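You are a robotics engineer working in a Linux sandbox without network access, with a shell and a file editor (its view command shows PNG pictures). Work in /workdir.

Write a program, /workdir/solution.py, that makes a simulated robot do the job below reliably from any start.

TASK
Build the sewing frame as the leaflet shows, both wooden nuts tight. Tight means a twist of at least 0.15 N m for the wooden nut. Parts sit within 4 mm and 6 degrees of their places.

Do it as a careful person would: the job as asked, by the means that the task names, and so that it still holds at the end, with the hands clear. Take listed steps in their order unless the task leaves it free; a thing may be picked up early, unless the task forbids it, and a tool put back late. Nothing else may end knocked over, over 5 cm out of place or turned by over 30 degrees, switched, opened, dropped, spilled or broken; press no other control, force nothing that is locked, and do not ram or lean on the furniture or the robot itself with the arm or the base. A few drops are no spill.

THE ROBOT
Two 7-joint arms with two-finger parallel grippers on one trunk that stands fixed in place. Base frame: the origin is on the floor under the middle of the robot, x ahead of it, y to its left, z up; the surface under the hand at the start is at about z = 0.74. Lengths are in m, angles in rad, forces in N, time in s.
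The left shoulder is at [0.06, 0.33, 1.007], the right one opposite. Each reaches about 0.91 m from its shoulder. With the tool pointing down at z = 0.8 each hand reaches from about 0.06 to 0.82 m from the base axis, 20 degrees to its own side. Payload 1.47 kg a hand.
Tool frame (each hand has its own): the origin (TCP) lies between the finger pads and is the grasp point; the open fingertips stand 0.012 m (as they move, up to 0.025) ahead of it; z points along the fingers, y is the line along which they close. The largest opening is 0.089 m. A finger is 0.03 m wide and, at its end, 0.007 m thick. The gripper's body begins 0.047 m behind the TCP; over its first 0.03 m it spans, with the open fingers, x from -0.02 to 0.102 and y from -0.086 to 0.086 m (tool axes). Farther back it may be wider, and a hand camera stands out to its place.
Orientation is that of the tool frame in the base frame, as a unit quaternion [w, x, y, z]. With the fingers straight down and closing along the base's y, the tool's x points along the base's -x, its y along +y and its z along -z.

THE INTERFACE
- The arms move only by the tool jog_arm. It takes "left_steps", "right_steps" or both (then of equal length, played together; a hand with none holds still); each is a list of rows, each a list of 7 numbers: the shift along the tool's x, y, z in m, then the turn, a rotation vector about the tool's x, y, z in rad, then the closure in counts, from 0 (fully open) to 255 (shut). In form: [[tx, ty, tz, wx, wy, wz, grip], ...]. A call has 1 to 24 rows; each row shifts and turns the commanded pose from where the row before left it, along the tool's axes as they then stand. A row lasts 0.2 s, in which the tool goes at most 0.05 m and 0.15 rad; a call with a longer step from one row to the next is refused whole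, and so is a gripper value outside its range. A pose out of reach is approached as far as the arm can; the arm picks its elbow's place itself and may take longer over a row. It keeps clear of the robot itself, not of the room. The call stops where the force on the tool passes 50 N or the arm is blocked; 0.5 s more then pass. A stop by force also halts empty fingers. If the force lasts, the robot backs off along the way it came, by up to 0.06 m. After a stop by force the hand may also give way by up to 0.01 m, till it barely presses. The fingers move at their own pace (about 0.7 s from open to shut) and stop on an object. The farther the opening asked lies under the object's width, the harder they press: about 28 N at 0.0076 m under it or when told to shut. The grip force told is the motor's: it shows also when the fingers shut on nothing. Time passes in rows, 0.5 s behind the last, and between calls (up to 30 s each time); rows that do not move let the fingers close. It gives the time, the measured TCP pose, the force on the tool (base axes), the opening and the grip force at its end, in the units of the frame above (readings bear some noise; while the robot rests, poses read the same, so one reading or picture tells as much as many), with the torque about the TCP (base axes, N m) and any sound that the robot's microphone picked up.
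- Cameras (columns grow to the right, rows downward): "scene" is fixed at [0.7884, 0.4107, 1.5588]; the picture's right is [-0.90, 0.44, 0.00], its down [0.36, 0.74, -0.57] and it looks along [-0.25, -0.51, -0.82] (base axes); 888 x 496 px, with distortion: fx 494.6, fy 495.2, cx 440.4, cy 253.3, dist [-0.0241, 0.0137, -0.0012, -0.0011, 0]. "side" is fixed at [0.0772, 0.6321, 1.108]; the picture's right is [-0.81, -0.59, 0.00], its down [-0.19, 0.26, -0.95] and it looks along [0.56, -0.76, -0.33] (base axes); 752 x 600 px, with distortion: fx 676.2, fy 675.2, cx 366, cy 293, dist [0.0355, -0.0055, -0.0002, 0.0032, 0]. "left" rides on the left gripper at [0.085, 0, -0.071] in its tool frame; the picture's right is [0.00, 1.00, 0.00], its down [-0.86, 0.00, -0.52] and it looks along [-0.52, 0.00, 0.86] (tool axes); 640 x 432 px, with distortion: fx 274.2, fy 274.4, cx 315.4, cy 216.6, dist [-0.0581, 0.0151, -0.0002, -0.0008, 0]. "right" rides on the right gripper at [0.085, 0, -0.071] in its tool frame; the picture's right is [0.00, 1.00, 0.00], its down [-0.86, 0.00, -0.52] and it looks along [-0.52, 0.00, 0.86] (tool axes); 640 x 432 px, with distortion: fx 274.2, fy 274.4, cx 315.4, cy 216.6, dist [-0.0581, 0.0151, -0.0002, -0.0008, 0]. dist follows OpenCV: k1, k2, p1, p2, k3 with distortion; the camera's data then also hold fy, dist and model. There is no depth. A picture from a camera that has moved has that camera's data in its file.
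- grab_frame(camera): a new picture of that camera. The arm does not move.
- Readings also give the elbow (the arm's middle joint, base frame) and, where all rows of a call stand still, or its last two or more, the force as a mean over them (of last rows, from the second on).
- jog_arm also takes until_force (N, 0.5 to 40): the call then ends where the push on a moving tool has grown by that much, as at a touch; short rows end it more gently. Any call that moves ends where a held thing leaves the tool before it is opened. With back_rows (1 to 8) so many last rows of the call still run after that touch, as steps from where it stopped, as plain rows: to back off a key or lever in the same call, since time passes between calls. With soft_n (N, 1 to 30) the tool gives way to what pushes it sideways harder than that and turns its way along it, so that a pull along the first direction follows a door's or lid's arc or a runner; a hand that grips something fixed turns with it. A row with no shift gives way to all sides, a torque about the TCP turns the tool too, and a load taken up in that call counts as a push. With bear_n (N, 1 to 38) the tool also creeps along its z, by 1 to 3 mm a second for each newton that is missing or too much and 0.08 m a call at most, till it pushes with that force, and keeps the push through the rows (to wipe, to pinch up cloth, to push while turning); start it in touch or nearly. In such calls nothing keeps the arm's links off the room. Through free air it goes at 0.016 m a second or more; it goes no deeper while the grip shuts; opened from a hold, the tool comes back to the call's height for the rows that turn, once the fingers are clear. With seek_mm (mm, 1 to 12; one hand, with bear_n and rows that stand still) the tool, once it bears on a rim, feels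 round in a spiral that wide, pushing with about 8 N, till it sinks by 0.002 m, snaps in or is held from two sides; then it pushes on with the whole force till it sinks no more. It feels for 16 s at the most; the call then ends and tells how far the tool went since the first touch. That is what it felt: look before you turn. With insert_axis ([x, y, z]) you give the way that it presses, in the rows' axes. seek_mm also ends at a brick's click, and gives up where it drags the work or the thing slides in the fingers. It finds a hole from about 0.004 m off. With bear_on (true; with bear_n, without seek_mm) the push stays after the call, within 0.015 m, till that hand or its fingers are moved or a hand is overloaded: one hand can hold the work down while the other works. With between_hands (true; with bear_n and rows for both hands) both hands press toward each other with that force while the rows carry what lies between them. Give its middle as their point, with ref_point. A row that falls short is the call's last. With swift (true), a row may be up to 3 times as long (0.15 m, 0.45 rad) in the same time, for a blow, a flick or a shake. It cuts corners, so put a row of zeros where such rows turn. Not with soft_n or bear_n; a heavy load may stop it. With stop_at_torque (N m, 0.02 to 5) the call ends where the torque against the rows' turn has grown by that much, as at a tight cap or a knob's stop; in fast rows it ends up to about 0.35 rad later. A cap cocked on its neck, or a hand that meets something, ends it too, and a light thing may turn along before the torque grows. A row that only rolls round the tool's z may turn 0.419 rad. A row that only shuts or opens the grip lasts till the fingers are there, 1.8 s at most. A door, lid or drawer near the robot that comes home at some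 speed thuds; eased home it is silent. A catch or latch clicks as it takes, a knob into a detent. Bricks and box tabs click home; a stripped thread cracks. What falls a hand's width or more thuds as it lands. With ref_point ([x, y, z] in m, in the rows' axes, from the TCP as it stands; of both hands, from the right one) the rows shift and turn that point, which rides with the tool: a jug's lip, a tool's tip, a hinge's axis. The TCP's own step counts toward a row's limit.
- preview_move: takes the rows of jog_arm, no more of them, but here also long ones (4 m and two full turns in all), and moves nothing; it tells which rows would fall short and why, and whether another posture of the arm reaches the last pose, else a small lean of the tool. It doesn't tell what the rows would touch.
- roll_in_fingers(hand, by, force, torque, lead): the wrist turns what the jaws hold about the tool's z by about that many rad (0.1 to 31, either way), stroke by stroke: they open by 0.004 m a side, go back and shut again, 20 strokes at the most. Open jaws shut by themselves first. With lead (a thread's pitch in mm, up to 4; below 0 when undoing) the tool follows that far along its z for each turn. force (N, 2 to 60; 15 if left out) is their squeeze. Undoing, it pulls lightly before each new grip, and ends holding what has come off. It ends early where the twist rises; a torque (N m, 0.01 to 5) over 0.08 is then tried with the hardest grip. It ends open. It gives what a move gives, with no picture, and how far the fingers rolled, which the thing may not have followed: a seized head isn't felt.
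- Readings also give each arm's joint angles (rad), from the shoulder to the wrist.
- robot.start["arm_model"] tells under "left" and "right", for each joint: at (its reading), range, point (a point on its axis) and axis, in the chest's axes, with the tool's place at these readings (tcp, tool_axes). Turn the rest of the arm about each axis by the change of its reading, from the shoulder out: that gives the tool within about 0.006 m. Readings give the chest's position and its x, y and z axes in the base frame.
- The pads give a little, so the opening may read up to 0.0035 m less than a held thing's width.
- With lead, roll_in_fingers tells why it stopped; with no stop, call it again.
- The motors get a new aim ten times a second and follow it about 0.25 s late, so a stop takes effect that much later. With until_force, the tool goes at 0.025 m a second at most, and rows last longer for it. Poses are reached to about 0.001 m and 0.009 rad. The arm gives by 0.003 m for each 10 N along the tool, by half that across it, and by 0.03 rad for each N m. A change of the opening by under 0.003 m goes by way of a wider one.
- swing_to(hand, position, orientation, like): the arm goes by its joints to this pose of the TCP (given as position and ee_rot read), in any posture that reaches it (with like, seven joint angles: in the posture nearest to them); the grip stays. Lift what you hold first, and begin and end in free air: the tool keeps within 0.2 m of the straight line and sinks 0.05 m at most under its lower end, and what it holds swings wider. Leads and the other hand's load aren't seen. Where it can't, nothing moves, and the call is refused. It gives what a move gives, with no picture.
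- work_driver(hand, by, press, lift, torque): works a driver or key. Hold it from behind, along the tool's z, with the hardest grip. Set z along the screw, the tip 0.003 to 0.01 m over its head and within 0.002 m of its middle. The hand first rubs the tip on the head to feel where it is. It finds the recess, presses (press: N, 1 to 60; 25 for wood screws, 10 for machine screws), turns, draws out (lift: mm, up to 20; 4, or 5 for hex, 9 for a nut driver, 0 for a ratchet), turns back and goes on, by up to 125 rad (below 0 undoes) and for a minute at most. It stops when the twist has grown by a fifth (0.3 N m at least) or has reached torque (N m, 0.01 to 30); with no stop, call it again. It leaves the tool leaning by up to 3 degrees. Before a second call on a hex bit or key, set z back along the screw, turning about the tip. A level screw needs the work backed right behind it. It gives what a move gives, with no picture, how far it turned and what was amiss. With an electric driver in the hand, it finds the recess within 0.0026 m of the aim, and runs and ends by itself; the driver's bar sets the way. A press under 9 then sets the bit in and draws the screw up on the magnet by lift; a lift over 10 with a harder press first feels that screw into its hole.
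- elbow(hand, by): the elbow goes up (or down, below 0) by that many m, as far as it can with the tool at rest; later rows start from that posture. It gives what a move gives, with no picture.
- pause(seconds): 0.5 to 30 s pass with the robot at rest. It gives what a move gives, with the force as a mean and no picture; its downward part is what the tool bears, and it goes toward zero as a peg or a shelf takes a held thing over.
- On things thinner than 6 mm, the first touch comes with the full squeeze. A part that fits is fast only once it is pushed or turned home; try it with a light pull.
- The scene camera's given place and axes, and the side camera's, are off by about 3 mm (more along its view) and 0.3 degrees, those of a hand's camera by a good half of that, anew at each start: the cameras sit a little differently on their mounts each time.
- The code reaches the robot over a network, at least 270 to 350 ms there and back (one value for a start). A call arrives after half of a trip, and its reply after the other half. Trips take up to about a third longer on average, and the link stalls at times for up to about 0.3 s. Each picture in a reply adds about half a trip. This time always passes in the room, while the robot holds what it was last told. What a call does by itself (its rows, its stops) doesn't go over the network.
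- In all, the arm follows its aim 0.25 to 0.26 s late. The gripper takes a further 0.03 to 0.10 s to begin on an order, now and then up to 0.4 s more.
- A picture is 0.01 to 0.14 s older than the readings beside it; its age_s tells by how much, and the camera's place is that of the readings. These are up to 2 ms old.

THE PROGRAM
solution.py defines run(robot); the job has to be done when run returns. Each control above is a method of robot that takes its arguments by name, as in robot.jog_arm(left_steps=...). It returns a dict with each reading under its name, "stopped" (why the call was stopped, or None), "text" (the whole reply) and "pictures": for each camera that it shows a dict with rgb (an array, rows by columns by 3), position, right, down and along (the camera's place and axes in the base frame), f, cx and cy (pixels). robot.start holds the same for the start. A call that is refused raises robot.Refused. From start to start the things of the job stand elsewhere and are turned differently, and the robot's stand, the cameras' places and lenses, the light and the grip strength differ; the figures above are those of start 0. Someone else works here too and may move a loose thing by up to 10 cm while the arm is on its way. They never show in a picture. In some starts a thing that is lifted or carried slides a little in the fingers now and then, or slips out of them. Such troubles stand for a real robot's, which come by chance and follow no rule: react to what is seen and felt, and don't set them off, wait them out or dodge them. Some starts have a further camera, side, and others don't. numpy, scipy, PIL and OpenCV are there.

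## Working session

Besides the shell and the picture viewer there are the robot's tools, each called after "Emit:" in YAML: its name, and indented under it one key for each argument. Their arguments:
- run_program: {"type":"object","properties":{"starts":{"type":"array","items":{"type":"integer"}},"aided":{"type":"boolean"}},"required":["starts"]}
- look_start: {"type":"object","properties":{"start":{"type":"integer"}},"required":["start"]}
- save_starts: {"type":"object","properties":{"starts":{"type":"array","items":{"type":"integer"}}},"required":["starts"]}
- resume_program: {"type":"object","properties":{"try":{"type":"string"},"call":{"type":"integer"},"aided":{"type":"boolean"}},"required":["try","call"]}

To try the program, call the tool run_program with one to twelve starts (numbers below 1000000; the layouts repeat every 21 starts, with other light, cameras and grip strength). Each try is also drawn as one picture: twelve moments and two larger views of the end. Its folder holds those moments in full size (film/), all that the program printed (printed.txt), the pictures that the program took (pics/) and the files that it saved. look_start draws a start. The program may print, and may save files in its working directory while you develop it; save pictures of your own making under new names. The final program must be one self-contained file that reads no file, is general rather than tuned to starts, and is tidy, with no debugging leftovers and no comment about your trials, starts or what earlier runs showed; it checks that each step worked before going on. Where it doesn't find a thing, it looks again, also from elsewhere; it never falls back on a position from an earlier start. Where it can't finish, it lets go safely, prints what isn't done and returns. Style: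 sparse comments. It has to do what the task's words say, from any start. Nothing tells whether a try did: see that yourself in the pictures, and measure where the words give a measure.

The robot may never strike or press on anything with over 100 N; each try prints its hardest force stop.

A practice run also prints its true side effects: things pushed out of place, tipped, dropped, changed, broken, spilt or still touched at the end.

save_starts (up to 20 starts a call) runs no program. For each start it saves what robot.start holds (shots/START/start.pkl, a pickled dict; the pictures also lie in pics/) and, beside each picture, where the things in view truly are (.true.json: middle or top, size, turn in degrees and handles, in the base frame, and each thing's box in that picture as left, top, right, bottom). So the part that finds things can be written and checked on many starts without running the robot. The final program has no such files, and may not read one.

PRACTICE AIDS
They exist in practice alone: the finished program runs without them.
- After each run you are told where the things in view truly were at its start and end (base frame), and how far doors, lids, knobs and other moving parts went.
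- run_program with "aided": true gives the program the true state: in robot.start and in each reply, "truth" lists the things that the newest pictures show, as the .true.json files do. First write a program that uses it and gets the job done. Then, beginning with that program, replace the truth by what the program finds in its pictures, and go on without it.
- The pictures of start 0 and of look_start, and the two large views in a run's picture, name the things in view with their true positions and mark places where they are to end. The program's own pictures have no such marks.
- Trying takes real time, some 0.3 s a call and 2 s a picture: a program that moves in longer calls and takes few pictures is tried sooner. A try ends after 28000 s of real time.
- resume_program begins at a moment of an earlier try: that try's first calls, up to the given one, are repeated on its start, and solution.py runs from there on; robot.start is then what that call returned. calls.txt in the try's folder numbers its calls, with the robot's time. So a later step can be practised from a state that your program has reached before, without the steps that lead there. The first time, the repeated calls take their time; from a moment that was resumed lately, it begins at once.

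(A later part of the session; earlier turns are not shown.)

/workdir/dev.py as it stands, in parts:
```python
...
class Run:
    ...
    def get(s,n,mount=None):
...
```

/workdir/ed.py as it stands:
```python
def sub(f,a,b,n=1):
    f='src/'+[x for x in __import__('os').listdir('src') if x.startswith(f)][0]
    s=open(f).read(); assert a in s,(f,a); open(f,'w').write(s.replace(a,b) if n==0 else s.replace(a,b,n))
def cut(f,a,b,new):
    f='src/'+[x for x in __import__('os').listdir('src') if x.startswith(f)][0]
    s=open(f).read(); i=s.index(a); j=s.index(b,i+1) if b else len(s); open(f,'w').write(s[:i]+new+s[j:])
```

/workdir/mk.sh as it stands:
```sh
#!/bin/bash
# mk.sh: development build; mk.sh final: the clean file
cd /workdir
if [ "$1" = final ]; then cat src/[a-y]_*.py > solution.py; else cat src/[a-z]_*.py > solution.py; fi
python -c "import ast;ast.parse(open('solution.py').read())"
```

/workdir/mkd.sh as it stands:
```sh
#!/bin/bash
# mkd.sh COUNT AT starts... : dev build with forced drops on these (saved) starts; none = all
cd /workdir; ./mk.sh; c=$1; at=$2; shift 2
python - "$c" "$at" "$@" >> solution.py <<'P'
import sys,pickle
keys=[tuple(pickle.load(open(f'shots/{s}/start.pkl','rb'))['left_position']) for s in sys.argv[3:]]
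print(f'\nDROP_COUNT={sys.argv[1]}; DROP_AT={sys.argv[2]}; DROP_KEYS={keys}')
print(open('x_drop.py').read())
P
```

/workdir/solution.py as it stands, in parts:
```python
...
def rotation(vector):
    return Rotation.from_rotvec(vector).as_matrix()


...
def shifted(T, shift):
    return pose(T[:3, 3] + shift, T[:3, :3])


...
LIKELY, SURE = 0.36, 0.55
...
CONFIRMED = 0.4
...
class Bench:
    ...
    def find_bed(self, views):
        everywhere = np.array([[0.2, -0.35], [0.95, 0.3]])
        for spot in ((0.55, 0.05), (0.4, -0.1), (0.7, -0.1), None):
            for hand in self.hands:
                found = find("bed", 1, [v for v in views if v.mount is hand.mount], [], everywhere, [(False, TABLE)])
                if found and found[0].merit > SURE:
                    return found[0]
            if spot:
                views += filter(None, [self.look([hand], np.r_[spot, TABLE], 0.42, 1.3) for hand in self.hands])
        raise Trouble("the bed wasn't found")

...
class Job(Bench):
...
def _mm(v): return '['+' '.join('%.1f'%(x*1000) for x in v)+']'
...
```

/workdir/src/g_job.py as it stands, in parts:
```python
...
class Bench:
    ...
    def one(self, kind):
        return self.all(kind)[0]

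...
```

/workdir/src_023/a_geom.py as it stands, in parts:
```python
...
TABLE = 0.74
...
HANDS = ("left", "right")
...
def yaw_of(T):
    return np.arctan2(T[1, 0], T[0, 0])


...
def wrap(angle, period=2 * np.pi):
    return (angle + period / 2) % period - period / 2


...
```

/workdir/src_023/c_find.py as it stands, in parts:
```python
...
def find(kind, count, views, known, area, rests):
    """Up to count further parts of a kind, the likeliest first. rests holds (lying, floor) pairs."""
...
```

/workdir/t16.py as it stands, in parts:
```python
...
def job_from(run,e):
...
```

```bash
cd /workdir && export OMP_NUM_THREADS=1 OPENBLAS_NUM_THREADS=1; cat > t21.py <<'E'
from t16 import *
for run in('023_start3','023_start11','023_start29','023_start12','023_start19'):
    J,r=job_from(run,lambda r:[e for e in r.ev if e['tag']=='resurvey'][-1]); e=[e for e in r.ev if e['tag']=='resurvey'][-1]
    V=[r.get(n)[0] for n in range(e['pics']-5,e['pics']+1)]; bed=J.one('bed')
    for h in HANDS:
        f=find("bed",1,[v for v in V if v.hand==h],[],np.array([[0.2,-0.35],[0.95,0.3]]),[(False,TABLE)])
        print(run,h,[('%.2f'%p.merit,(1000*(p.T-bed.T)[:2,3]).round(),round(wrap(yaw_of(p.T)-yaw_of(bed.T)),2)) for p in f],end='; ')
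    print()
E
python t21.py
```

```text
023_start3 left [('0.48', array([ 0., -1.]), np.float64(-0.0))]; 023_start3 right [('0.47', array([0., 1.]), np.float64(-0.0))]; 
023_start11 left [('0.53', array([-0., -0.]), np.float64(-0.0))]; 023_start11 right [('0.40', array([1., 0.]), np.float64(-0.0))]; 
023_start29 left [('0.47', array([ 0., -0.]), np.float64(0.0))]; 023_start29 right [('0.49', array([-0.,  0.]), np.float64(-0.0))]; 
023_start12 left [('0.42', array([ 1., -0.]), np.float64(0.0))]; 023_start12 right [('0.44', array([-0.,  0.]), np.float64(-0.0))]; 
023_start19 left [('0.48', array([-0., -0.]), np.float64(0.0))]; 023_start19 right [('0.49', array([0., 0.]), np.float64(0.0))]; 
```

```bash
cd /workdir && export OMP_NUM_THREADS=1 OPENBLAS_NUM_THREADS=1; python - <<'E'
from ed import *
sub('g_','''        everywhere = np.array([[0.2, -0.35], [0.95, 0.3]])
''','''        everywhere = np.array([[0.2, -0.35], [0.95, 0.3]])
        enough = CONFIRMED if any(part.seat for part in self.parts) else SURE
''')
sub('g_','if found and found[0].merit > SURE:\n                    return found[0]','if found and found[0].merit > enough:\n                    return found[0]')
E
./mkd.sh 3 None && python - >> solution.py <<'E'
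import pickle
keys=[tuple(pickle.load(open(f'shots/{s}/start.pkl','rb'))['left_position']) for s in (26,30,34)]
print(f'''
_survey=Job.survey
def _survey2(self):
    _survey(self)
    if any(np.abs(np.subtract(k,self.hands[0].robot.start['left_position'])).max()<3e-4 for k in {keys}):
        g=np.random.default_rng(int(1e5*np.abs(self.hands[0].first_view.given).sum())); s=rotation(Z*g.uniform(0,7))[:,0]*g.uniform(0.03,0.07)
        self.one('bed').T=shifted(self.one('bed').T,s); print('bed belief shifted',_mm(s))
Job.survey=_survey2''')
E
python -c "import solution" && rm -f log.txt
```

```text
(no output)
```

Emit:
run_program:
  starts: [22,23,24,26,28,30,31,32,33,34,35,36]
  aided: true

```text
start 22: the program ran to its end; ended at 2456 s after 1028 calls; force stops 0; side effects: none; picture: runs/025_start22/film.png
truly, at the start (base frame, m): frame bed middle [0.64, -0.071, 0.755], turned -96.0 degrees; upright middle [0.494, 0.227, 0.828], turned 176.0 degrees; upright middle [0.646, 0.201, 0.828], turned -25.0 degrees; crossbar middle [0.504, -0.081, 0.748], turned -86.0 degrees; gate strip middle [0.448, -0.153, 0.751], turned -85.0 degrees; sewing key middle [0.475, -0.29, 0.777], turned -90.0 degrees; cord peg middle [0.667, -0.26, 0.771], turned -174.0 degrees; sewing key middle [0.519, -0.29, 0.777], turned -90.0 degrees; cord peg middle [0.655, -0.363, 0.763], turned 81.0 degrees; sewing key middle [0.563, -0.29, 0.777], turned -90.0 degrees; cord peg middle [0.512, -0.245, 0.763], turned 48.0 degrees; wooden nut middle [0.48, 0.139, 0.747], turned 175.0 degrees; wooden nut middle [0.432, -0.004, 0.747], turned 132.0 degrees; upright block middle [0.645, 0.135, 0.755], turned -90.0 degrees; miniature book middle [0.585, 0.265, 0.749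], turned -87.0 degrees; peg block middle [0.585, -0.29, 0.757], turned -90.0 degrees
truly, at the end (base frame, m): frame bed middle [0.64, -0.071, 0.755], turned -96.0 degrees; upright middle [0.607, -0.183, 0.836], turned 172.0 degrees; upright middle [0.629, 0.046, 0.836], turned -8.0 degrees; crossbar middle [0.617, -0.068, 0.898], turned -96.0 degrees; gate strip middle [0.595, -0.066, 0.769], turned -95.0 degrees; sewing key middle [0.636, -0.016, 0.773], turned -96.0 degrees; cord peg middle [0.617, -0.068, 0.903], turned 180.0 degrees; sewing key middle [0.63, -0.07, 0.773], turned -95.0 degrees; cord peg middle [0.606, -0.216, 0.748], turned 78.0 degrees; sewing key middle [0.625, -0.125, 0.773], turned -95.0 degrees; cord peg middle [0.612, -0.124, 0.903], turned 42.0 degrees; wooden nut middle [0.629, 0.046, 0.913], turned 170.0 degrees; wooden nut middle [0.607, -0.183, 0.913], turned 96.0 degrees; brown mailer right front ear middle [0.456, 0.443, 0.741], turned to -0.0 degrees (shut 90.0, open 0.0); brown mailer right inner wall middle [0.535, 0.369, 0.741], turned to -0.0 degrees (shut 90.0, open 0.0); peg block middle [0.585, -0.29, 0.757], turned -90.0 degrees
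truly, parts that move: brown mailer right front ear turns from 90 (shut) to 0 (open) degrees: -0 at the start, -0 to -0 on the way, -0 at the end; brown mailer right inner wall turns from 90 (shut) to 0 (open) degrees: -0 at the start, -0 to -0 on the way, -0 at the end; brown mailer right wall top turns from 90 (shut) to 0 (open) degrees: -0 at the start, -0 to -0 on the way, -0 at the end; brown mailer right lid wing turns from 90 (shut) to 0 (open) degrees: 0 at the start, 0 to 0 on the way, 0 at the end; brown mailer tuck flap turns from 90 (shut) to 0 (open) degrees: -0 at the start, -0 to -0 on the way, -0 at the end; brown mailer lid turns from 90 (shut) to 0 (open) degrees: -0 at the start, -0 to -0 on the way, -0 at the end; brown mailer right back ear turns from 90 (shut) to 0 (open) degrees: 0 at the start, 0 to 0 on the way, 0 at the end; brown mailer back wall turns from 90 (shut) to 0 (open) degrees: -0 at the start, -0 to -0 on the way, -0 at the end
Trouble: the crossbar was dropped on purpose.
Trouble: the nut was dropped on purpose.
Trouble: the peg was dropped on purpose.
Trouble: the peg isn't where it was.
Trouble: the peg isn't where it was.
Trouble: the peg isn't where it was.
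Trouble: the peg isn't where it was.
Trouble: the peg isn't where it was.
Trouble: the peg isn't where it was.
Trouble: the peg isn't where it was.
Trouble: no loose peg was found.
Trouble: the peg isn't where it was.
Not fitted: 1 x peg
VERDICT BAD worst 54.2 [('peg', 54, 0)]

start 23: the program ran to its end; ended at 1957 s after 905 calls; force stops 0; side effects: none; picture: runs/025_start23/film.png
truly, at the start (base frame, m): frame bed middle [0.424, -0.024, 0.755], turned -88.0 degrees; upright middle [0.54, 0.049, 0.828], turned -9.0 degrees; upright middle [0.555, 0.301, 0.828], turned -103.0 degrees; crossbar middle [0.308, 0.004, 0.748], turned -89.0 degrees; gate strip middle [0.224, 0.072, 0.751], turned -80.0 degrees; sewing key middle [0.247, -0.267, 0.777], turned -86.0 degrees; cord peg middle [0.616, -0.316, 0.763], turned -75.0 degrees; sewing key middle [0.291, -0.264, 0.777], turned -86.0 degrees; cord peg middle [0.32, -0.164, 0.763], turned -98.0 degrees; sewing key middle [0.334, -0.261, 0.777], turned -86.0 degrees; cord peg middle [0.242, -0.145, 0.763], turned 143.0 degrees; wooden nut middle [0.286, 0.272, 0.747], turned 164.0 degrees; wooden nut middle [0.302, 0.183, 0.747], turned -75.0 degrees; upright block middle [0.445, 0.185, 0.755], turned -90.0 degrees; peg block middle [0.356, -0.26, 0.757], turned -86.0 degrees; frame leaflet middle [0.685, -0.018, 0.873], turned -90.0 degrees
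truly, at the end (base frame, m): frame bed middle [0.424, -0.024, 0.755], turned -88.0 degrees; upright middle [0.406, -0.139, 0.836], turned 0.0 degrees; upright middle [0.398, 0.09, 0.836], turned -90.0 degrees; crossbar middle [0.402, -0.024, 0.898], turned -88.0 degrees; gate strip middle [0.379, -0.025, 0.769], turned -88.0 degrees; sewing key middle [0.414, -0.024, 0.773], turned -88.0 degrees; cord peg middle [0.402, -0.025, 0.903], turned -58.0 degrees; sewing key middle [0.413, 0.031, 0.773], turned -88.0 degrees; cord peg middle [0.403, -0.079, 0.903], turned -141.0 degrees; sewing key middle [0.417, -0.079, 0.773], turned -88.0 degrees; cord peg middle [0.4, 0.03, 0.903], turned 100.0 degrees; wooden nut middle [0.398, 0.09, 0.913], turned -161.0 degrees; wooden nut middle [0.406, -0.139, 0.913], turned -169.0 degrees; peg block middle [0.357, -0.26, 0.757], turned -86.0 degrees; miniature book middle [0.385, 0.315, 0.749], turned -87.0 degrees; brown mailer right inner wall middle [0.335, 0.419, 0.741], turned to -0.0 degrees (shut 90.0, open 0.0)
truly, parts that move: brown mailer right inner wall turns from 90 (shut) to 0 (open) degrees: -0 at the start, -0 to -0 on the way, -0 at the end; cover of the sketches book turns from 0 (shut) to 178 (open) degrees: -0 at the start, -0 to -0 on the way, -0 at the end; cover of the day book book turns from 0 (shut) to 178 (open) degrees: -0 at the start, -0 to -0 on the way, -0 at the end; brown mailer right wall top turns from 90 (shut) to 0 (open) degrees: -0 at the start, -0 to -0 on the way, -0 at the end; brown mailer right lid wing turns from 90 (shut) to 0 (open) degrees: 0 at the start, 0 to 0 on the way, 0 at the end; brown mailer right back ear turns from 90 (shut) to 0 (open) degrees: 0 at the start,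 0 to 0 on the way, 0 at the end
Trouble: the strip was dropped on purpose.
Trouble: the key was dropped on purpose.
Trouble: the nut was dropped on purpose.
The sewing frame is built.
VERDICT ok worst 1.2 []

start 24: the program ran to its end; ended at 979 s after 471 calls; force stops 0; side effects: none; picture: runs/025_start24/film.png
truly, at the start (base frame, m): frame bed middle [0.715, -0.13, 0.755], turned -90.0 degrees; upright middle [0.829, -0.078, 0.828], turned 46.0 degrees; upright middle [0.588, 0.101, 0.828], turned 162.0 degrees; crossbar middle [0.614, -0.11, 0.748], turned -92.0 degrees; gate strip middle [0.53, -0.136, 0.751], turned -90.0 degrees; sewing key middle [0.575, -0.34, 0.777], turned -90.0 degrees; cord peg middle [0.554, -0.255, 0.763], turned -72.0 degrees; sewing key middle [0.619, -0.34, 0.777], turned -90.0 degrees; cord peg middle [0.544, -0.419, 0.763], turned -2.0 degrees; sewing key middle [0.663, -0.34, 0.777], turned -90.0 degrees; cord peg middle [0.582, -0.396, 0.763], turned -179.0 degrees; wooden nut middle [0.552, 0.03, 0.747], turned 124.0 degrees; wooden nut middle [0.559, 0.199, 0.747], turned 125.0 degrees; peg block middle [0.685, -0.34, 0.757], turned -90.0 degrees; miniature book middle [0.685, 0.215, 0.749], turned -87.0 degrees; upright block middle [0.745, 0.085, 0.755], turned -90.0 degrees
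truly, at the end (base frame, m): frame bed middle [0.715, -0.13, 0.755], turned -90.0 degrees; upright middle [0.829, -0.078, 0.828], turned 46.0 degrees; upright middle [0.588, 0.101, 0.828], turned 162.0 degrees; crossbar middle [0.613, -0.11, 0.748], turned -92.0 degrees; gate strip middle [0.637, -0.132, 0.76], turned -90.0 degrees; sewing key middle [0.575, -0.34, 0.777], turned -90.0 degrees; cord peg middle [0.554, -0.255, 0.763], turned -72.0 degrees; sewing key middle [0.619, -0.34, 0.777], turned -90.0 degrees; cord peg middle [0.544, -0.419, 0.763], turned -2.0 degrees; sewing key middle [0.663, -0.34, 0.777], turned -90.0 degrees; cord peg middle [0.582, -0.396, 0.763], turned -179.0 degrees; wooden nut middle [0.552, 0.03, 0.747], turned 124.0 degrees; wooden nut middle [0.559, 0.199, 0.747], turned 125.0 degrees; brown mailer right front ear middle [0.556, 0.392, 0.741], turned to -0.0 degrees (shut 90.0, open 0.0)
truly, parts that move: brown mailer right front ear turns from 90 (shut) to 0 (open) degrees: -0 at the start, -0 to -0 on the way, -0 at the end; brown mailer right inner wall turns from 90 (shut) to 0 (open) degrees: -0 at the start, -0 to -0 on the way, -0 at the end; brown mailer right wall top turns from 90 (shut) to 0 (open) degrees: -0 at the start, -0 to -0 on the way, -0 at the end; cover of the sketches book turns from 0 (shut) to 178 (open) degrees: -0 at the start, -0 to -0 on the way, -0 at the end
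Trouble: the strip was dropped on purpose.
Trouble: the strip isn't where it was.
Trouble: no hand can take the crossbar.
Trouble: no hand can take the crossbar.
Trouble: no hand can take the crossbar.
Trouble: no hand can take the crossbar.
Trouble: no hand can take the crossbar.
Trouble: no hand can take the crossbar.
Trouble: no hand can take the crossbar.
Not fitted: 1 x strip, 3 x key, 2 x upright, 1 x crossbar, 2 x nut, 3 x peg
VERDICT BAD worst 350.8 [('strip', 34, 60), ('key', 268, 0), ('key', 214, 0), ('key', 161, 0), ('upright', 150, 0), ('upright', 216, 0), ('crossbar', 171, 0), ('nut', 222, 0), ('nut', 351, 0), ('peg', 267, 0), ('peg', 234, 0), ('peg', 209, 0)]

start 26: the program ran to its end; ended at 1400 s after 579 calls; force stops 0; side effects: none; picture: runs/025_start26/film.png
truly, at the start (base frame, m): frame bed middle [0.65, -0.09, 0.755], turned -89.0 degrees; upright middle [0.727, 0.217, 0.828], turned -80.0 degrees; upright middle [0.496, 0.222, 0.828], turned -48.0 degrees; crossbar middle [0.548, -0.08, 0.748], turned -90.0 degrees; gate strip middle [0.474, -0.14, 0.751], turned -88.0 degrees; sewing key middle [0.494, -0.321, 0.777], turned -79.0 degrees; cord peg middle [0.789, -0.105, 0.763], turned -45.0 degrees; sewing key middle [0.537, -0.313, 0.777], turned -79.0 degrees; cord peg middle [0.589, -0.382, 0.763], turned 129.0 degrees; sewing key middle [0.581, -0.305, 0.777], turned -79.0 degrees; cord peg middle [0.806, -0.229, 0.763], turned 138.0 degrees; wooden nut middle [0.564, 0.129, 0.747], turned -30.0 degrees; wooden nut middle [0.486, 0.025, 0.747], turned -41.0 degrees; peg block middle [0.602, -0.3, 0.757], turned -79.0 degrees; miniature book middle [0.635, 0.265, 0.749], turned -87.0 degrees; upright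 block middle [0.695, 0.135, 0.755], turned -90.0 degrees
truly, at the end (base frame, m): frame bed middle [0.65, -0.09, 0.755], turned -89.0 degrees; upright middle [0.626, 0.025, 0.836], turned -91.0 degrees; upright middle [0.631, -0.205, 0.836], turned -91.0 degrees; crossbar middle [0.628, -0.091, 0.898], turned -89.0 degrees; gate strip middle [0.605, -0.09, 0.769], turned -89.0 degrees; sewing key middle [0.639, -0.035, 0.773], turned -89.0 degrees; cord peg middle [0.628, -0.091, 0.903], turned 77.0 degrees; sewing key middle [0.641, -0.09, 0.773], turned -89.0 degrees; cord peg middle [0.629, -0.146, 0.903], turned 142.0 degrees; sewing key middle [0.642, -0.145, 0.773], turned -87.0 degrees; cord peg middle [0.627, -0.036, 0.903], turned 63.0 degrees; wooden nut middle [0.626, 0.025, 0.913], turned -56.0 degrees; wooden nut middle [0.631, -0.205, 0.913], turned -74.0 degrees; brown mailer right front ear middle [0.506, 0.442, 0.741], turned to -0.0 degrees (shut 90.0, open 0.0); endpaper sheet middle [0.06, -0.665, 1.06]; peg block middle [0.602, -0.3, 0.757], turned -79.0 degrees
truly, parts that move: brown mailer right front ear turns from 90 (shut) to 0 (open) degrees: -0 at the start, -0 to -0 on the way, -0 at the end; brown mailer right inner wall turns from 90 (shut) to 0 (open) degrees: -0 at the start, -0 to -0 on the way, -0 at the end; brown mailer right wall top turns from 90 (shut) to 0 (open) degrees: -0 at the start, -0 to -0 on the way, -0 at the end; brown mailer right lid wing turns from 90 (shut) to 0 (open) degrees: 0 at the start, 0 to 0 on the way, 0 at the end; cover of the sketches book turns from 0 (shut) to 178 (open) degrees: -0 at the start, -0 to -0 on the way, -0 at the end; cover of the day book book turns from 0 (shut) to 178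 (open) degrees: -0 at the start, -0 to -0 on the way, -0 at the end
bed belief shifted [63.9 25.7 0.0]
Trouble: the strip was dropped on purpose.
Trouble: the nut was dropped on purpose.
Trouble: the nut was dropped on purpose.
Trouble: the peg slipped out.
The sewing frame is built.
VERDICT ok worst 1.0 []

start 28: the program ran to its end; ended at 2018 s after 1003 calls; force stops 0; side effects: none; picture: runs/025_start28/film.png
truly, at the start (base frame, m): frame bed middle [0.635, -0.078, 0.755], turned -91.0 degrees; upright middle [0.744, 0.066, 0.828], turned -136.0 degrees; upright middle [0.684, 0.219, 0.828], turned -142.0 degrees; crossbar middle [0.495, -0.124, 0.748], turned -90.0 degrees; gate strip middle [0.421, 0.005, 0.751], turned -99.0 degrees; sewing key middle [0.461, -0.307, 0.777], turned -89.0 degrees; cord peg middle [0.539, -0.044, 0.763], turned 96.0 degrees; sewing key middle [0.505, -0.306, 0.777], turned -89.0 degrees; cord peg middle [0.729, -0.197, 0.763], turned -112.0 degrees; sewing key middle [0.549, -0.305, 0.777], turned -89.0 degrees; cord peg middle [0.491, -0.364, 0.763], turned 163.0 degrees; wooden nut middle [0.437, 0.146, 0.747], turned -97.0 degrees; wooden nut middle [0.512, 0.059, 0.747], turned -83.0 degrees; upright block middle [0.645, 0.135, 0.755], turned -90.0 degrees; peg block middle [0.571, -0.305, 0.757], turned -89.0 degrees; miniature book middle [0.585, 0.265, 0.749], turned -87.0 degrees
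truly, at the end (base frame, m): frame bed middle [0.635, -0.078, 0.755], turned -91.0 degrees; upright middle [0.61, -0.193, 0.836], turned 176.0 degrees; upright middle [0.616, 0.038, 0.836], turned 176.0 degrees; crossbar middle [0.612, -0.078, 0.898], turned -92.0 degrees; gate strip middle [0.589, -0.077, 0.769], turned -91.0 degrees; sewing key middle [0.627, -0.023, 0.773], turned -91.0 degrees; cord peg middle [0.619, -0.037, 0.778], turned -154.0 degrees; sewing key middle [0.625, -0.077, 0.773], turned -92.0 degrees; cord peg middle [0.612, -0.077, 0.903], turned -23.0 degrees; sewing key middle [0.624, -0.133, 0.773], turned -92.0 degrees; cord peg middle [0.61, -0.132, 0.903], turned 162.0 degrees; wooden nut middle [0.61, -0.193, 0.913], turned -122.0 degrees; wooden nut middle [0.616, 0.038, 0.913], turned -120.0 degrees; brown mailer right front ear middle [0.456, 0.443, 0.741], turned to -0.0 degrees (shut 90.0, open 0.0); brown mailer right inner wall middle [0.535, 0.369, 0.741], turned to -0.0 degrees (shut 90.0, open 0.0); peg block middle [0.571, -0.305, 0.757], turned -89.0 degrees
truly, parts that move: brown mailer right front ear turns from 90 (shut) to 0 (open) degrees: -0 at the start, -0 to -0 on the way, -0 at the end; brown mailer right inner wall turns from 90 (shut) to 0 (open) degrees: -0 at the start, -0 to -0 on the way, -0 at the end; brown mailer right wall top turns from 90 (shut) to 0 (open) degrees: -0 at the start, -0 to -0 on the way, -0 at the end; cover of the sketches book turns from 0 (shut) to 178 (open) degrees: -0 at the start, -0 to -0 on the way, -0 at the end; cover of the day book book turns from 0 (shut) to 178 (open) degrees: -0 at the start, -0 to -0 on the way, -0 at the end
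Trouble: the key was dropped on purpose.
Trouble: the peg was dropped on purpose.
Trouble: no hand can take the peg.
Trouble: no hand can take the peg.
Trouble: no hand can take the peg.
Trouble: no hand can take the peg.
Trouble: no hand can take the peg.
Trouble: no hand can take the peg.
Trouble: no hand can take the peg.
Trouble: no hand can take the peg.
Trouble: no hand can take the peg.
Not fitted: 1 x peg
VERDICT BAD worst 54.6 [('peg', 55, 0)]

start 30: the program ran to its end; ended at 1660 s after 674 calls; force stops 0; side effects: none; picture: runs/025_start30/film.png
truly, at the start (base frame, m): frame bed middle [0.517, -0.027, 0.755], turned -94.0 degrees; upright middle [0.387, 0.185, 0.828], turned 66.0 degrees; upright middle [0.369, 0.271, 0.828], turned -55.0 degrees; crossbar middle [0.395, -0.04, 0.748], turned -88.0 degrees; gate strip middle [0.337, -0.028, 0.751], turned -94.0 degrees; sewing key middle [0.406, -0.291, 0.777], turned -76.0 degrees; cord peg middle [0.333, -0.289, 0.763], turned 64.0 degrees; sewing key middle [0.449, -0.281, 0.777], turned -76.0 degrees; cord peg middle [0.657, -0.092, 0.763], turned -9.0 degrees; sewing key middle [0.492, -0.27, 0.777], turned -76.0 degrees; cord peg middle [0.6, -0.277, 0.77], turned -165.0 degrees; wooden nut middle [0.326, 0.1, 0.747], turned -138.0 degrees; wooden nut middle [0.644, 0.074, 0.747], turned -164.0 degrees; peg block middle [0.513, -0.265, 0.757], turned -76.0 degrees; upright block middle [0.545, 0.185, 0.755], turned -90.0 degrees; miniature book middle [0.485, 0.315, 0.749], turned -87.0 degrees
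truly, at the end (base frame, m): frame bed middle [0.516, -0.027, 0.755], turned -94.0 degrees; upright middle [0.486, -0.14, 0.836], turned 84.0 degrees; upright middle [0.503, 0.09, 0.836], turned 83.0 degrees; crossbar middle [0.494, -0.025, 0.898], turned -94.0 degrees; gate strip middle [0.471, -0.024, 0.769], turned -94.0 degrees; sewing key middle [0.51, 0.029, 0.773], turned -94.0 degrees; cord peg middle [0.495, -0.025, 0.903], turned 60.0 degrees; sewing key middle [0.506, -0.026, 0.773], turned 86.0 degrees; cord peg middle [0.498, 0.029, 0.903], turned -22.0 degrees; sewing key middle [0.502, -0.08, 0.773], turned -95.0 degrees; cord peg middle [0.491, -0.08, 0.903], turned -139.0 degrees; wooden nut middle [0.486, -0.14, 0.913], turned -170.0 degrees; wooden nut middle [0.503, 0.09, 0.913], turned 177.0 degrees; miniature book middle [0.485, 0.315, 0.749], turned -87.0 degrees; brown mailer right inner wall middle [0.435, 0.419, 0.741], turned to -0.0 degrees (shut 90.0, open 0.0); peg block middle [0.513, -0.265, 0.757], turned -76.0 degrees
truly, parts that move: brown mailer right inner wall turns from 90 (shut) to 0 (open) degrees: -0 at the start, -0 to -0 on the way, -0 at the end; brown mailer right wall top turns from 90 (shut) to 0 (open) degrees: -0 at the start, -0 to -0 on the way, -0 at the end; cover of the sketches book turns from 0 (shut) to 178 (open) degrees: -0 at the start, -0 to -0 on the way, -0 at the end; cover of the day book book turns from 0 (shut) to 178 (open) degrees: -0 at the start, -0 to -0 on the way, -0 at the end; brown mailer right front ear turns from 90 (shut) to 0 (open) degrees: -0 at the start, -0 to -0 on the way, -0 at the end
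bed belief shifted [2.7 -33.9 0.0]
Trouble: the bed isn't where it was.
Trouble: the upright was dropped on purpose.
Trouble: the nut was dropped on purpose.
Trouble: the nut slipped out.
Trouble: the peg was dropped on purpose.
The sewing frame is built.
VERDICT ok worst 1.1 []

start 31: the program ran to its end; ended at 2889 s after 1316 calls; force stops 0; side effects: cord peg on the floor; picture: runs/025_start31/film.png
truly, at the start (base frame, m): frame bed middle [0.705, -0.022, 0.755], turned -88.0 degrees; upright middle [0.81, 0.119, 0.828], turned 8.0 degrees; upright middle [0.839, 0.209, 0.828], turned 57.0 degrees; crossbar middle [0.596, -0.037, 0.748], turned -92.0 degrees; gate strip middle [0.548, -0.028, 0.751], turned -88.0 degrees; sewing key middle [0.617, -0.23, 0.777], turned -91.0 degrees; cord peg middle [0.564, -0.227, 0.763], turned -131.0 degrees; sewing key middle [0.661, -0.231, 0.777], turned -91.0 degrees; cord peg middle [0.839, 0.077, 0.763], turned -94.0 degrees; sewing key middle [0.705, -0.232, 0.777], turned -91.0 degrees; cord peg middle [0.519, -0.279, 0.763], turned -33.0 degrees; wooden nut middle [0.542, 0.256, 0.747], turned -10.0 degrees; wooden nut middle [0.627, 0.235, 0.747], turned 23.0 degrees; miniature book middle [0.685, 0.315, 0.749], turned -87.0 degrees; upright block middle [0.745, 0.185, 0.755], turned -90.0 degrees
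truly, at the end (base frame, m): frame bed middle [0.705, -0.022, 0.755], turned -88.0 degrees; upright middle [0.679, 0.092, 0.836], turned -1.0 degrees; upright middle [0.686, -0.137, 0.836], turned 0.0 degrees; crossbar middle [0.683, -0.022, 0.898], turned -88.0 degrees; gate strip middle [0.66, -0.022, 0.769], turned -88.0 degrees; sewing key middle [0.694, 0.033, 0.773], turned -89.0 degrees; cord peg middle [0.517, -0.007, 0.008], turned 78.0 degrees; sewing key middle [0.695, -0.021, 0.773], turned -88.0 degrees; cord peg middle [0.681, 0.033, 0.903], turned -127.0 degrees; sewing key middle [0.696, -0.077, 0.773], turned -88.0 degrees; cord peg middle [0.682, -0.022, 0.903], turned -76.0 degrees; wooden nut middle [0.679, 0.092, 0.913], turned -80.0 degrees; wooden nut middle [0.685, -0.137, 0.913], turned -47.0 degrees; endpaper sheet middle [0.11, -0.615, 1.06]
truly, parts that move: brown mailer right inner wall turns from 90 (shut) to 0 (open) degrees: -0 at the start, -0 to -0 on the way, -0 at the end; cover of the sketches book turns from 0 (shut) to 178 (open) degrees: -0 at the start, -0 to -0 on the way, -0 at the end; brown mailer right front ear turns from 90 (shut) to 0 (open) degrees: -0 at the start, -0 to -0 on the way, -0 at the end; cover of the day book book turns from 0 (shut) to 178 (open) degrees: -0 at the start, -0 to -0 on the way, -0 at the end; brown mailer right wall top turns from 90 (shut) to 0 (open) degrees: -0 at the start, -0 to -0 on the way, -0 at the end; brown mailer right lid wing turns from 90 (shut) to 0 (open) degrees: 0 at the start, 0 to 0 on the way, 0 at the end; brown mailer right back ear turns from 90 (shut) to 0 (open) degrees: 0 at the start, 0 to 0 on the way, 0 at the end; brown mailer tuck flap turns from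 90 (shut) to 0 (open) degrees: -0 at the start, -0 to -0 on the way, -0 at the end
Trouble: no hand can take the upright.
Trouble: no hand can take the upright.
Trouble: no hand can take the upright.
Trouble: no hand can take the upright.
Trouble: no hand can take the upright.
Trouble: no hand can take the upright.
Trouble: no hand can take the upright.
Trouble: the nut was dropped on purpose.
Trouble: something is in the way of the nut.
Trouble: the peg was dropped on purpose.
Trouble: the peg isn't where it was.
Trouble: the peg isn't where it was.
Trouble: the peg isn't where it was.
Trouble: the peg isn't where it was.
Trouble: the peg isn't where it was.
Trouble: the peg isn't where it was.
Trouble: the peg isn't where it was.
Trouble: the peg isn't where it was.
Trouble: the peg isn't where it was.
Not fitted: 1 x peg
VERDICT BAD worst 55.6 [('peg', 56, 0)]

start 32: the program ran to its end; ended at 1975 s after 971 calls; force stops 0; side effects: none; picture: runs/025_start32/film.png
truly, at the start (base frame, m): frame bed middle [0.42, -0.021, 0.755], turned -84.0 degrees; upright middle [0.55, 0.089, 0.828], turned -154.0 degrees; upright middle [0.607, 0.244, 0.828], turned 27.0 degrees; crossbar middle [0.293, -0.009, 0.748], turned -95.0 degrees; gate strip middle [0.226, -0.02, 0.751], turned -78.0 degrees; sewing key middle [0.329, -0.222, 0.777], turned -88.0 degrees; cord peg middle [0.607, -0.281, 0.763], turned -50.0 degrees; sewing key middle [0.373, -0.22, 0.777], turned -88.0 degrees; cord peg middle [0.495, -0.293, 0.763], turned -49.0 degrees; sewing key middle [0.417, -0.218, 0.777], turned -88.0 degrees; cord peg middle [0.253, -0.29, 0.763], turned 176.0 degrees; wooden nut middle [0.321, 0.205, 0.747], turned -42.0 degrees;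 wooden nut middle [0.238, 0.273, 0.747], turned -129.0 degrees; peg block middle [0.439, -0.217, 0.757], turned -88.0 degrees; upright block middle [0.445, 0.185, 0.755], turned -90.0 degrees; miniature book middle [0.385, 0.315, 0.749], turned -87.0 degrees
truly, at the end (base frame, m): frame bed middle [0.42, -0.024, 0.755], turned -83.0 degrees; upright middle [0.412, -0.141, 0.836], turned -175.0 degrees; upright middle [0.385, 0.088, 0.836], turned 4.0 degrees; crossbar middle [0.399, -0.026, 0.898], turned -83.0 degrees; gate strip middle [0.376, -0.029, 0.769], turned 97.0 degrees; sewing key middle [0.41, -0.026, 0.773], turned -83.0 degrees; cord peg middle [0.399, -0.026, 0.903], turned -29.0 degrees; sewing key middle [0.404, 0.029, 0.773], turned -83.0 degrees; cord peg middle [0.393, 0.029, 0.903], turned -42.0 degrees; sewing key middle [0.416, -0.08, 0.773], turned -83.0 degrees; cord peg middle [0.406, -0.081, 0.903], turned -152.0 degrees; wooden nut middle [0.385, 0.088, 0.913], turned -76.0 degrees; wooden nut middle [0.412, -0.141, 0.913], turned -70.0 degrees; miniature book middle [0.385, 0.315, 0.749], turned -87.0 degrees; brown mailer right inner wall middle [0.335, 0.419, 0.741], turned to -0.0 degrees (shut 90.0, open 0.0); peg block middle [0.439, -0.217, 0.757], turned -88.0 degrees
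truly, parts that move: brown mailer right inner wall turns from 90 (shut) to 0 (open) degrees: -0 at the start, -0 to -0 on the way, -0 at the end; brown mailer right wall top turns from 90 (shut) to 0 (open) degrees: -0 at the start, -0 to -0 on the way, -0 at the end; brown mailer right lid wing turns from 90 (shut) to 0 (open) degrees: 0 at the start, 0 to 0 on the way, 0 at the end; cover of the sketches book turns from 0 (shut) to 178 (open) degrees: -0 at the start, -0 to -0 on the way, -0 at the end; cover of the day book book turns from 0 (shut) to 178 (open) degrees: -0 at the start, -0 to -0 on the way, -0 at the end
Trouble: the strip was dropped on purpose.
Trouble: the upright doesn't look seated.
Trouble: the nut was dropped on purpose.
Trouble: the peg was dropped on purpose.
The sewing frame is built.
VERDICT ok worst 1.7 []

start 33: the program ran to its end; ended at 3945 s after 1769 calls; force stops 0; side effects: cord peg on the floor; picture: runs/025_start33/film.png
truly, at the start (base frame, m): frame bed middle [0.711, -0.096, 0.755], turned -89.0 degrees; upright middle [0.574, 0.231, 0.828], turned 9.0 degrees; upright middle [0.613, 0.176, 0.828], turned 44.0 degrees; crossbar middle [0.606, -0.035, 0.748], turned -93.0 degrees; gate strip middle [0.544, -0.15, 0.751], turned -97.0 degrees; sewing key middle [0.534, -0.304, 0.777], turned -96.0 degrees; cord peg middle [0.606, -0.245, 0.763], turned 44.0 degrees; sewing key middle [0.577, -0.309, 0.777], turned -96.0 degrees; cord peg middle [0.82, -0.11, 0.763], turned -91.0 degrees; sewing key middle [0.621, -0.313, 0.777], turned -96.0 degrees; cord peg middle [0.503, -0.131, 0.763], turned 20.0 degrees; wooden nut middle [0.835, -0.046, 0.747], turned 86.0 degrees; wooden nut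 middle [0.532, -0.005, 0.747], turned 143.0 degrees; miniature book middle [0.685, 0.265, 0.749], turned -87.0 degrees; upright block middle [0.745, 0.135, 0.755], turned -90.0 degrees; peg block middle [0.643, -0.316, 0.757], turned -96.0 degrees
truly, at the end (base frame, m): frame bed middle [0.712, -0.096, 0.755], turned -89.0 degrees; upright middle [0.687, 0.019, 0.836], turned -1.0 degrees; upright middle [0.692, -0.211, 0.836], turned -1.0 degrees; crossbar middle [0.689, -0.096, 0.898], turned -89.0 degrees; gate strip middle [0.666, -0.097, 0.769], turned 91.0 degrees; sewing key middle [0.701, -0.095, 0.773], turned -88.0 degrees; cord peg middle [0.69, -0.151, 0.903], turned 61.0 degrees; sewing key middle [0.7, -0.041, 0.773], turned -89.0 degrees; cord peg middle [0.82, -0.11, 0.763], turned -91.0 degrees; sewing key middle [0.703, -0.151, 0.773], turned -89.0 degrees; cord peg middle [0.276, -0.098, 0.008], turned 82.0 degrees; wooden nut middle [0.692, -0.211, 0.913], turned -175.0 degrees; wooden nut middle [0.687, 0.019, 0.913], turned 137.0 degrees; endpaper sheet middle [0.11, -0.665, 1.06]; brown mailer right front ear middle [0.556, 0.442, 0.741], turned to -0.0 degrees (shut 90.0, open 0.0)
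truly, parts that move: brown mailer right front ear turns from 90 (shut) to 0 (open) degrees: -0 at the start, -0 to -0 on the way, -0 at the end; brown mailer right inner wall turns from 90 (shut) to 0 (open) degrees: -0 at the start, -0 to -0 on the way, -0 at the end; brown mailer right wall top turns from 90 (shut) to 0 (open) degrees: -0 at the start, -0 to -0 on the way, -0 at the end; cover of the sketches book turns from 0 (shut) to 178 (open) degrees: -0 at the start, -0 to -0 on the way, -0 at the end; cover of the day book book turns from 0 (shut) to 178 (open) degrees: -0 at the start, -0 to -0 on the way, -0 at the end; brown mailer right lid wing turns from 90 (shut) to 0 (open) degrees: 0 at the start, 0 to 0 on the way, 0 at the end
Trouble: the strip was dropped on purpose.
Trouble: the nut isn't where it was.
Trouble: no hand can take the peg.
Trouble: no hand can take the peg.
Trouble: no hand can take the peg.
Trouble: no hand can take the peg.
Trouble: no hand can take the peg.
Trouble: no hand can take the peg.
Trouble: the upright was dropped on purpose.
Trouble: the hands didn't meet well.
EXC resurvey
Trouble: zero-size array to reduction operation maximum which has no identity.
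EXC resurvey
Trouble: zero-size array to reduction operation maximum which has no identity.
Trouble: the crossbar doesn't look seated.
Trouble: the crossbar isn't where it was.
Trouble: the nut doesn't look seated.
Trouble: the nut was dropped on purpose.
Trouble: no hand can take the peg.
Trouble: no hand can take the peg.
Trouble: no hand can take the peg.
Trouble: no hand can take the peg.
Trouble: no hand can take the peg.
Trouble: no hand can take the peg.
Trouble: no hand can take the peg.
Trouble: no hand can take the peg.
Trouble: no hand can take the peg.
Trouble: no hand can take the peg.
Trouble: no hand can take the peg.
Not fitted: 2 x peg
VERDICT BAD worst 109.6 [('peg', 110, 0), ('peg', 55, 0)]

start 34: the program ran to its end; ended at 1471 s after 604 calls; force stops 0; side effects: none; picture: runs/025_start34/film.png
truly, at the start (base frame, m): frame bed middle [0.605, -0.04, 0.755], turned -91.0 degrees; upright middle [0.438, 0.035, 0.828], turned 85.0 degrees; upright middle [0.726, 0.102, 0.828], turned 53.0 degrees; crossbar middle [0.496, -0.055, 0.748], turned -87.0 degrees; gate strip middle [0.43, -0.085, 0.751], turned -104.0 degrees; sewing key middle [0.492, -0.275, 0.777], turned -89.0 degrees; cord peg middle [0.796, -0.31, 0.763], turned -154.0 degrees; sewing key middle [0.536, -0.274, 0.777], turned -89.0 degrees; cord peg middle [0.719, -0.039, 0.763], turned 158.0 degrees; sewing key middle [0.58, -0.273, 0.777], turned -89.0 degrees; cord peg middle [0.718, -0.127, 0.763], turned 42.0 degrees; wooden nut middle [0.445, 0.309, 0.747], turned 97.0 degrees; wooden nut middle [0.485, 0.163, 0.747], turned -105.0 degrees; peg block middle [0.602, -0.272, 0.757], turned -89.0 degrees; upright block middle [0.645, 0.185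, 0.755], turned -90.0 degrees; miniature book middle [0.585, 0.315, 0.749], turned -87.0 degrees
truly, at the end (base frame, m): frame bed middle [0.605, -0.04, 0.755], turned -91.0 degrees; upright middle [0.58, -0.155, 0.836], turned 86.0 degrees; upright middle [0.586, 0.075, 0.836], turned 86.0 degrees; crossbar middle [0.582, -0.041, 0.898], turned -91.0 degrees; gate strip middle [0.56, -0.04, 0.769], turned -91.0 degrees; sewing key middle [0.596, 0.015, 0.773], turned -89.0 degrees; cord peg middle [0.582, -0.04, 0.903], turned -157.0 degrees; sewing key middle [0.595, -0.041, 0.773], turned -91.0 degrees; cord peg middle [0.583, 0.014, 0.903], turned -173.0 degrees; sewing key middle [0.593, -0.095, 0.773], turned -91.0 degrees; cord peg middle [0.581, -0.096, 0.903], turned 41.0 degrees; wooden nut middle [0.586, 0.075, 0.913], turned 9.0 degrees; wooden nut middle [0.58, -0.155, 0.913], turned -120.0 degrees; brown mailer right front ear middle [0.456, 0.493, 0.741], turned to -0.0 degrees (shut 90.0, open 0.0); brown mailer right inner wall middle [0.535, 0.419, 0.741], turned to -0.0 degrees (shut 90.0, open 0.0); endpaper sheet middle [0.01, -0.615, 1.06]
truly, parts that move: brown mailer right front ear turns from 90 (shut) to 0 (open) degrees: -0 at the start, -0 to -0 on the way, -0 at the end; brown mailer right inner wall turns from 90 (shut) to 0 (open) degrees: -0 at the start, -0 to -0 on the way, -0 at the end; cover of the sketches book turns from 0 (shut) to 178 (open) degrees: -0 at the start, -0 to -0 on the way, -0 at the end; brown mailer right wall top turns from 90 (shut) to 0 (open) degrees: -0 at the start, -0 to -0 on the way, -0 at the end; cover of the day book book turns from 0 (shut) to 178 (open) degrees: -0 at the start, -0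 to -0 on the way, -0 at the end
bed belief shifted [31.8 -33.7 0.0]
Trouble: the strip was dropped on purpose.
Trouble: the key was dropped on purpose.
Trouble: the nut was dropped on purpose.
The sewing frame is built.
VERDICT ok worst 2.1 []

start 35: the program ran to its end; ended at 1648 s after 712 calls; force stops 0; side effects: none; picture: runs/025_start35/film.png
truly, at the start (base frame, m): frame bed middle [0.655, -0.011, 0.755], turned -90.0 degrees; upright middle [0.784, 0.049, 0.828], turned -159.0 degrees; upright middle [0.796, 0.12, 0.828], turned 28.0 degrees; crossbar middle [0.532, 0.031, 0.748], turned 89.0 degrees; gate strip middle [0.476, -0.043, 0.751], turned -85.0 degrees; sewing key middle [0.525, -0.24, 0.777], turned -90.0 degrees; cord peg middle [0.495, -0.161, 0.763], turned 37.0 degrees; sewing key middle [0.569, -0.24, 0.777], turned -90.0 degrees; cord peg middle [0.666, -0.302, 0.763], turned 94.0 degrees; sewing key middle [0.613, -0.24, 0.777], turned -90.0 degrees; cord peg middle [0.596, -0.307, 0.763], turned -111.0 degrees; wooden nut middle [0.512, 0.272, 0.747], turned -115.0 degrees; wooden nut middle [0.476, 0.087, 0.747], turned 0.0 degrees; peg block middle [0.635, -0.24, 0.757], turned -90.0 degrees
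truly, at the end (base frame, m): frame bed middle [0.655, -0.011, 0.755], turned -90.0 degrees; upright middle [0.633, -0.126, 0.836], turned 177.0 degrees; upright middle [0.634, 0.104, 0.836], turned -2.0 degrees; crossbar middle [0.635, -0.011, 0.898], turned 90.0 degrees; gate strip middle [0.611, -0.011, 0.769], turned -90.0 degrees; sewing key middle [0.645, -0.011, 0.773], turned -90.0 degrees; cord peg middle [0.635, 0.044, 0.903], turned 31.0 degrees; sewing key middle [0.646, 0.043, 0.773], turned -90.0 degrees; cord peg middle [0.635, -0.011, 0.903], turned 113.0 degrees; sewing key middle [0.645, -0.067, 0.773], turned -90.0 degrees; cord peg middle [0.635, -0.066, 0.903], turned -98.0 degrees; wooden nut middle [0.634, 0.104, 0.913], turned -155.0 degrees; wooden nut middle [0.634, -0.126, 0.913], turned -132.0 degrees; endpaper sheet middle [0.06, -0.615, 1.06]; brown mailer right front ear middle [0.506, 0.492, 0.741], turned to -0.0 degrees (shut 90.0, open 0.0)
truly, parts that move: brown mailer right inner wall turns from 90 (shut) to 0 (open) degrees: -0 at the start, -0 to -0 on the way, -0 at the end; brown mailer right front ear turns from 90 (shut) to 0 (open) degrees: -0 at the start, -0 to -0 on the way, -0 at the end; cover of the sketches book turns from 0 (shut) to 178 (open) degrees: -0 at the start, -0 to -0 on the way, -0 at the end; cover of the day book book turns from 0 (shut) to 178 (open) degrees: -0 at the start, -0 to -0 on the way, -0 at the end; brown mailer right wall top turns from 90 (shut) to 0 (open) degrees: -0 at the start, -0 to -0 on the way, -0 at the end
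Trouble: the strip slipped out.
Trouble: the crossbar was dropped on purpose.
Trouble: the peg was dropped on purpose.
Trouble: the peg isn't where it was.
Trouble: the peg isn't where it was.
Trouble: the peg was dropped on purpose.
The sewing frame is built.
VERDICT ok worst 2.1 []

start 36: the program ran to its end; ended at 1695 s after 810 calls; force stops 0; side effects: none; picture: runs/025_start36/film.png
truly, at the start (base frame, m): frame bed middle [0.411, -0.048, 0.755], turned -91.0 degrees; upright middle [0.534, 0.101, 0.828], turned 12.0 degrees; upright middle [0.247, 0.187, 0.828], turned 32.0 degrees; crossbar middle [0.284, -0.032, 0.748], turned -90.0 degrees; gate strip middle [0.235, -0.106, 0.751], turned 90.0 degrees; sewing key middle [0.286, -0.259, 0.777], turned -83.0 degrees; cord peg middle [0.324, -0.314, 0.763], turned -110.0 degrees; sewing key middle [0.33, -0.254, 0.777], turned -83.0 degrees; cord peg middle [0.214, -0.286, 0.763], turned -142.0 degrees; sewing key middle [0.374, -0.249, 0.777], turned -83.0 degrees; cord peg middle [0.507, -0.101, 0.763], turned 112.0 degrees; wooden nut middle [0.293, 0.288, 0.747], turned -165.0 degrees; wooden nut middle [0.331, 0.197, 0.747], turned 9.0 degrees; peg block middle [0.395, -0.246, 0.757], turned -83.0 degrees; frame leaflet middle [0.678, -0.062, 0.873], turned -92.0 degrees; upright block middle [0.445, 0.185, 0.755], turned -90.0 degrees
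truly, at the end (base frame, m): frame bed middle [0.41, -0.047, 0.755], turned -91.0 degrees; upright middle [0.386, -0.162, 0.836], turned -3.0 degrees; upright middle [0.391, 0.068, 0.836], turned -4.0 degrees; crossbar middle [0.388, -0.047, 0.898], turned -91.0 degrees; gate strip middle [0.365, -0.047, 0.769], turned -91.0 degrees; sewing key middle [0.401, -0.047, 0.773], turned -91.0 degrees; cord peg middle [0.387, -0.102, 0.903], turned -127.0 degrees; sewing key middle [0.401, 0.008, 0.773], turned -92.0 degrees; cord peg middle [0.389, 0.007, 0.903], turned 10.0 degrees; sewing key middle [0.399, -0.102, 0.773], turned -91.0 degrees; cord peg middle [0.388, -0.047, 0.903], turned 111.0 degrees; wooden nut middle [0.391, 0.068, 0.913], turned -164.0 degrees; wooden nut middle [0.386, -0.162, 0.913], turned -1.0 degrees; miniature book middle [0.385, 0.315, 0.749], turned -87.0 degrees; peg block middle [0.395, -0.246, 0.757], turned -83.0 degrees; brown mailer right inner wall middle [0.335, 0.419, 0.741], turned to -0.0 degrees (shut 90.0, open 0.0)
truly, parts that move: brown mailer right inner wall turns from 90 (shut) to 0 (open) degrees: -0 at the start, -0 to -0 on the way, -0 at the end; brown mailer right wall top turns from 90 (shut) to 0 (open) degrees: -0 at the start, -0 to -0 on the way, -0 at the end; cover of the sketches book turns from 0 (shut) to 178 (open) degrees: -0 at the start, -0 to -0 on the way, -0 at the end; cover of the day book book turns from 0 (shut) to 178 (open) degrees: -0 at the start, -0 to -0 on the way, -0 at the end
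Trouble: the strip was dropped on purpose.
Trouble: the key was dropped on purpose.
Trouble: the peg was dropped on purpose.
The sewing frame is built.
VERDICT ok worst 1.4 []
```

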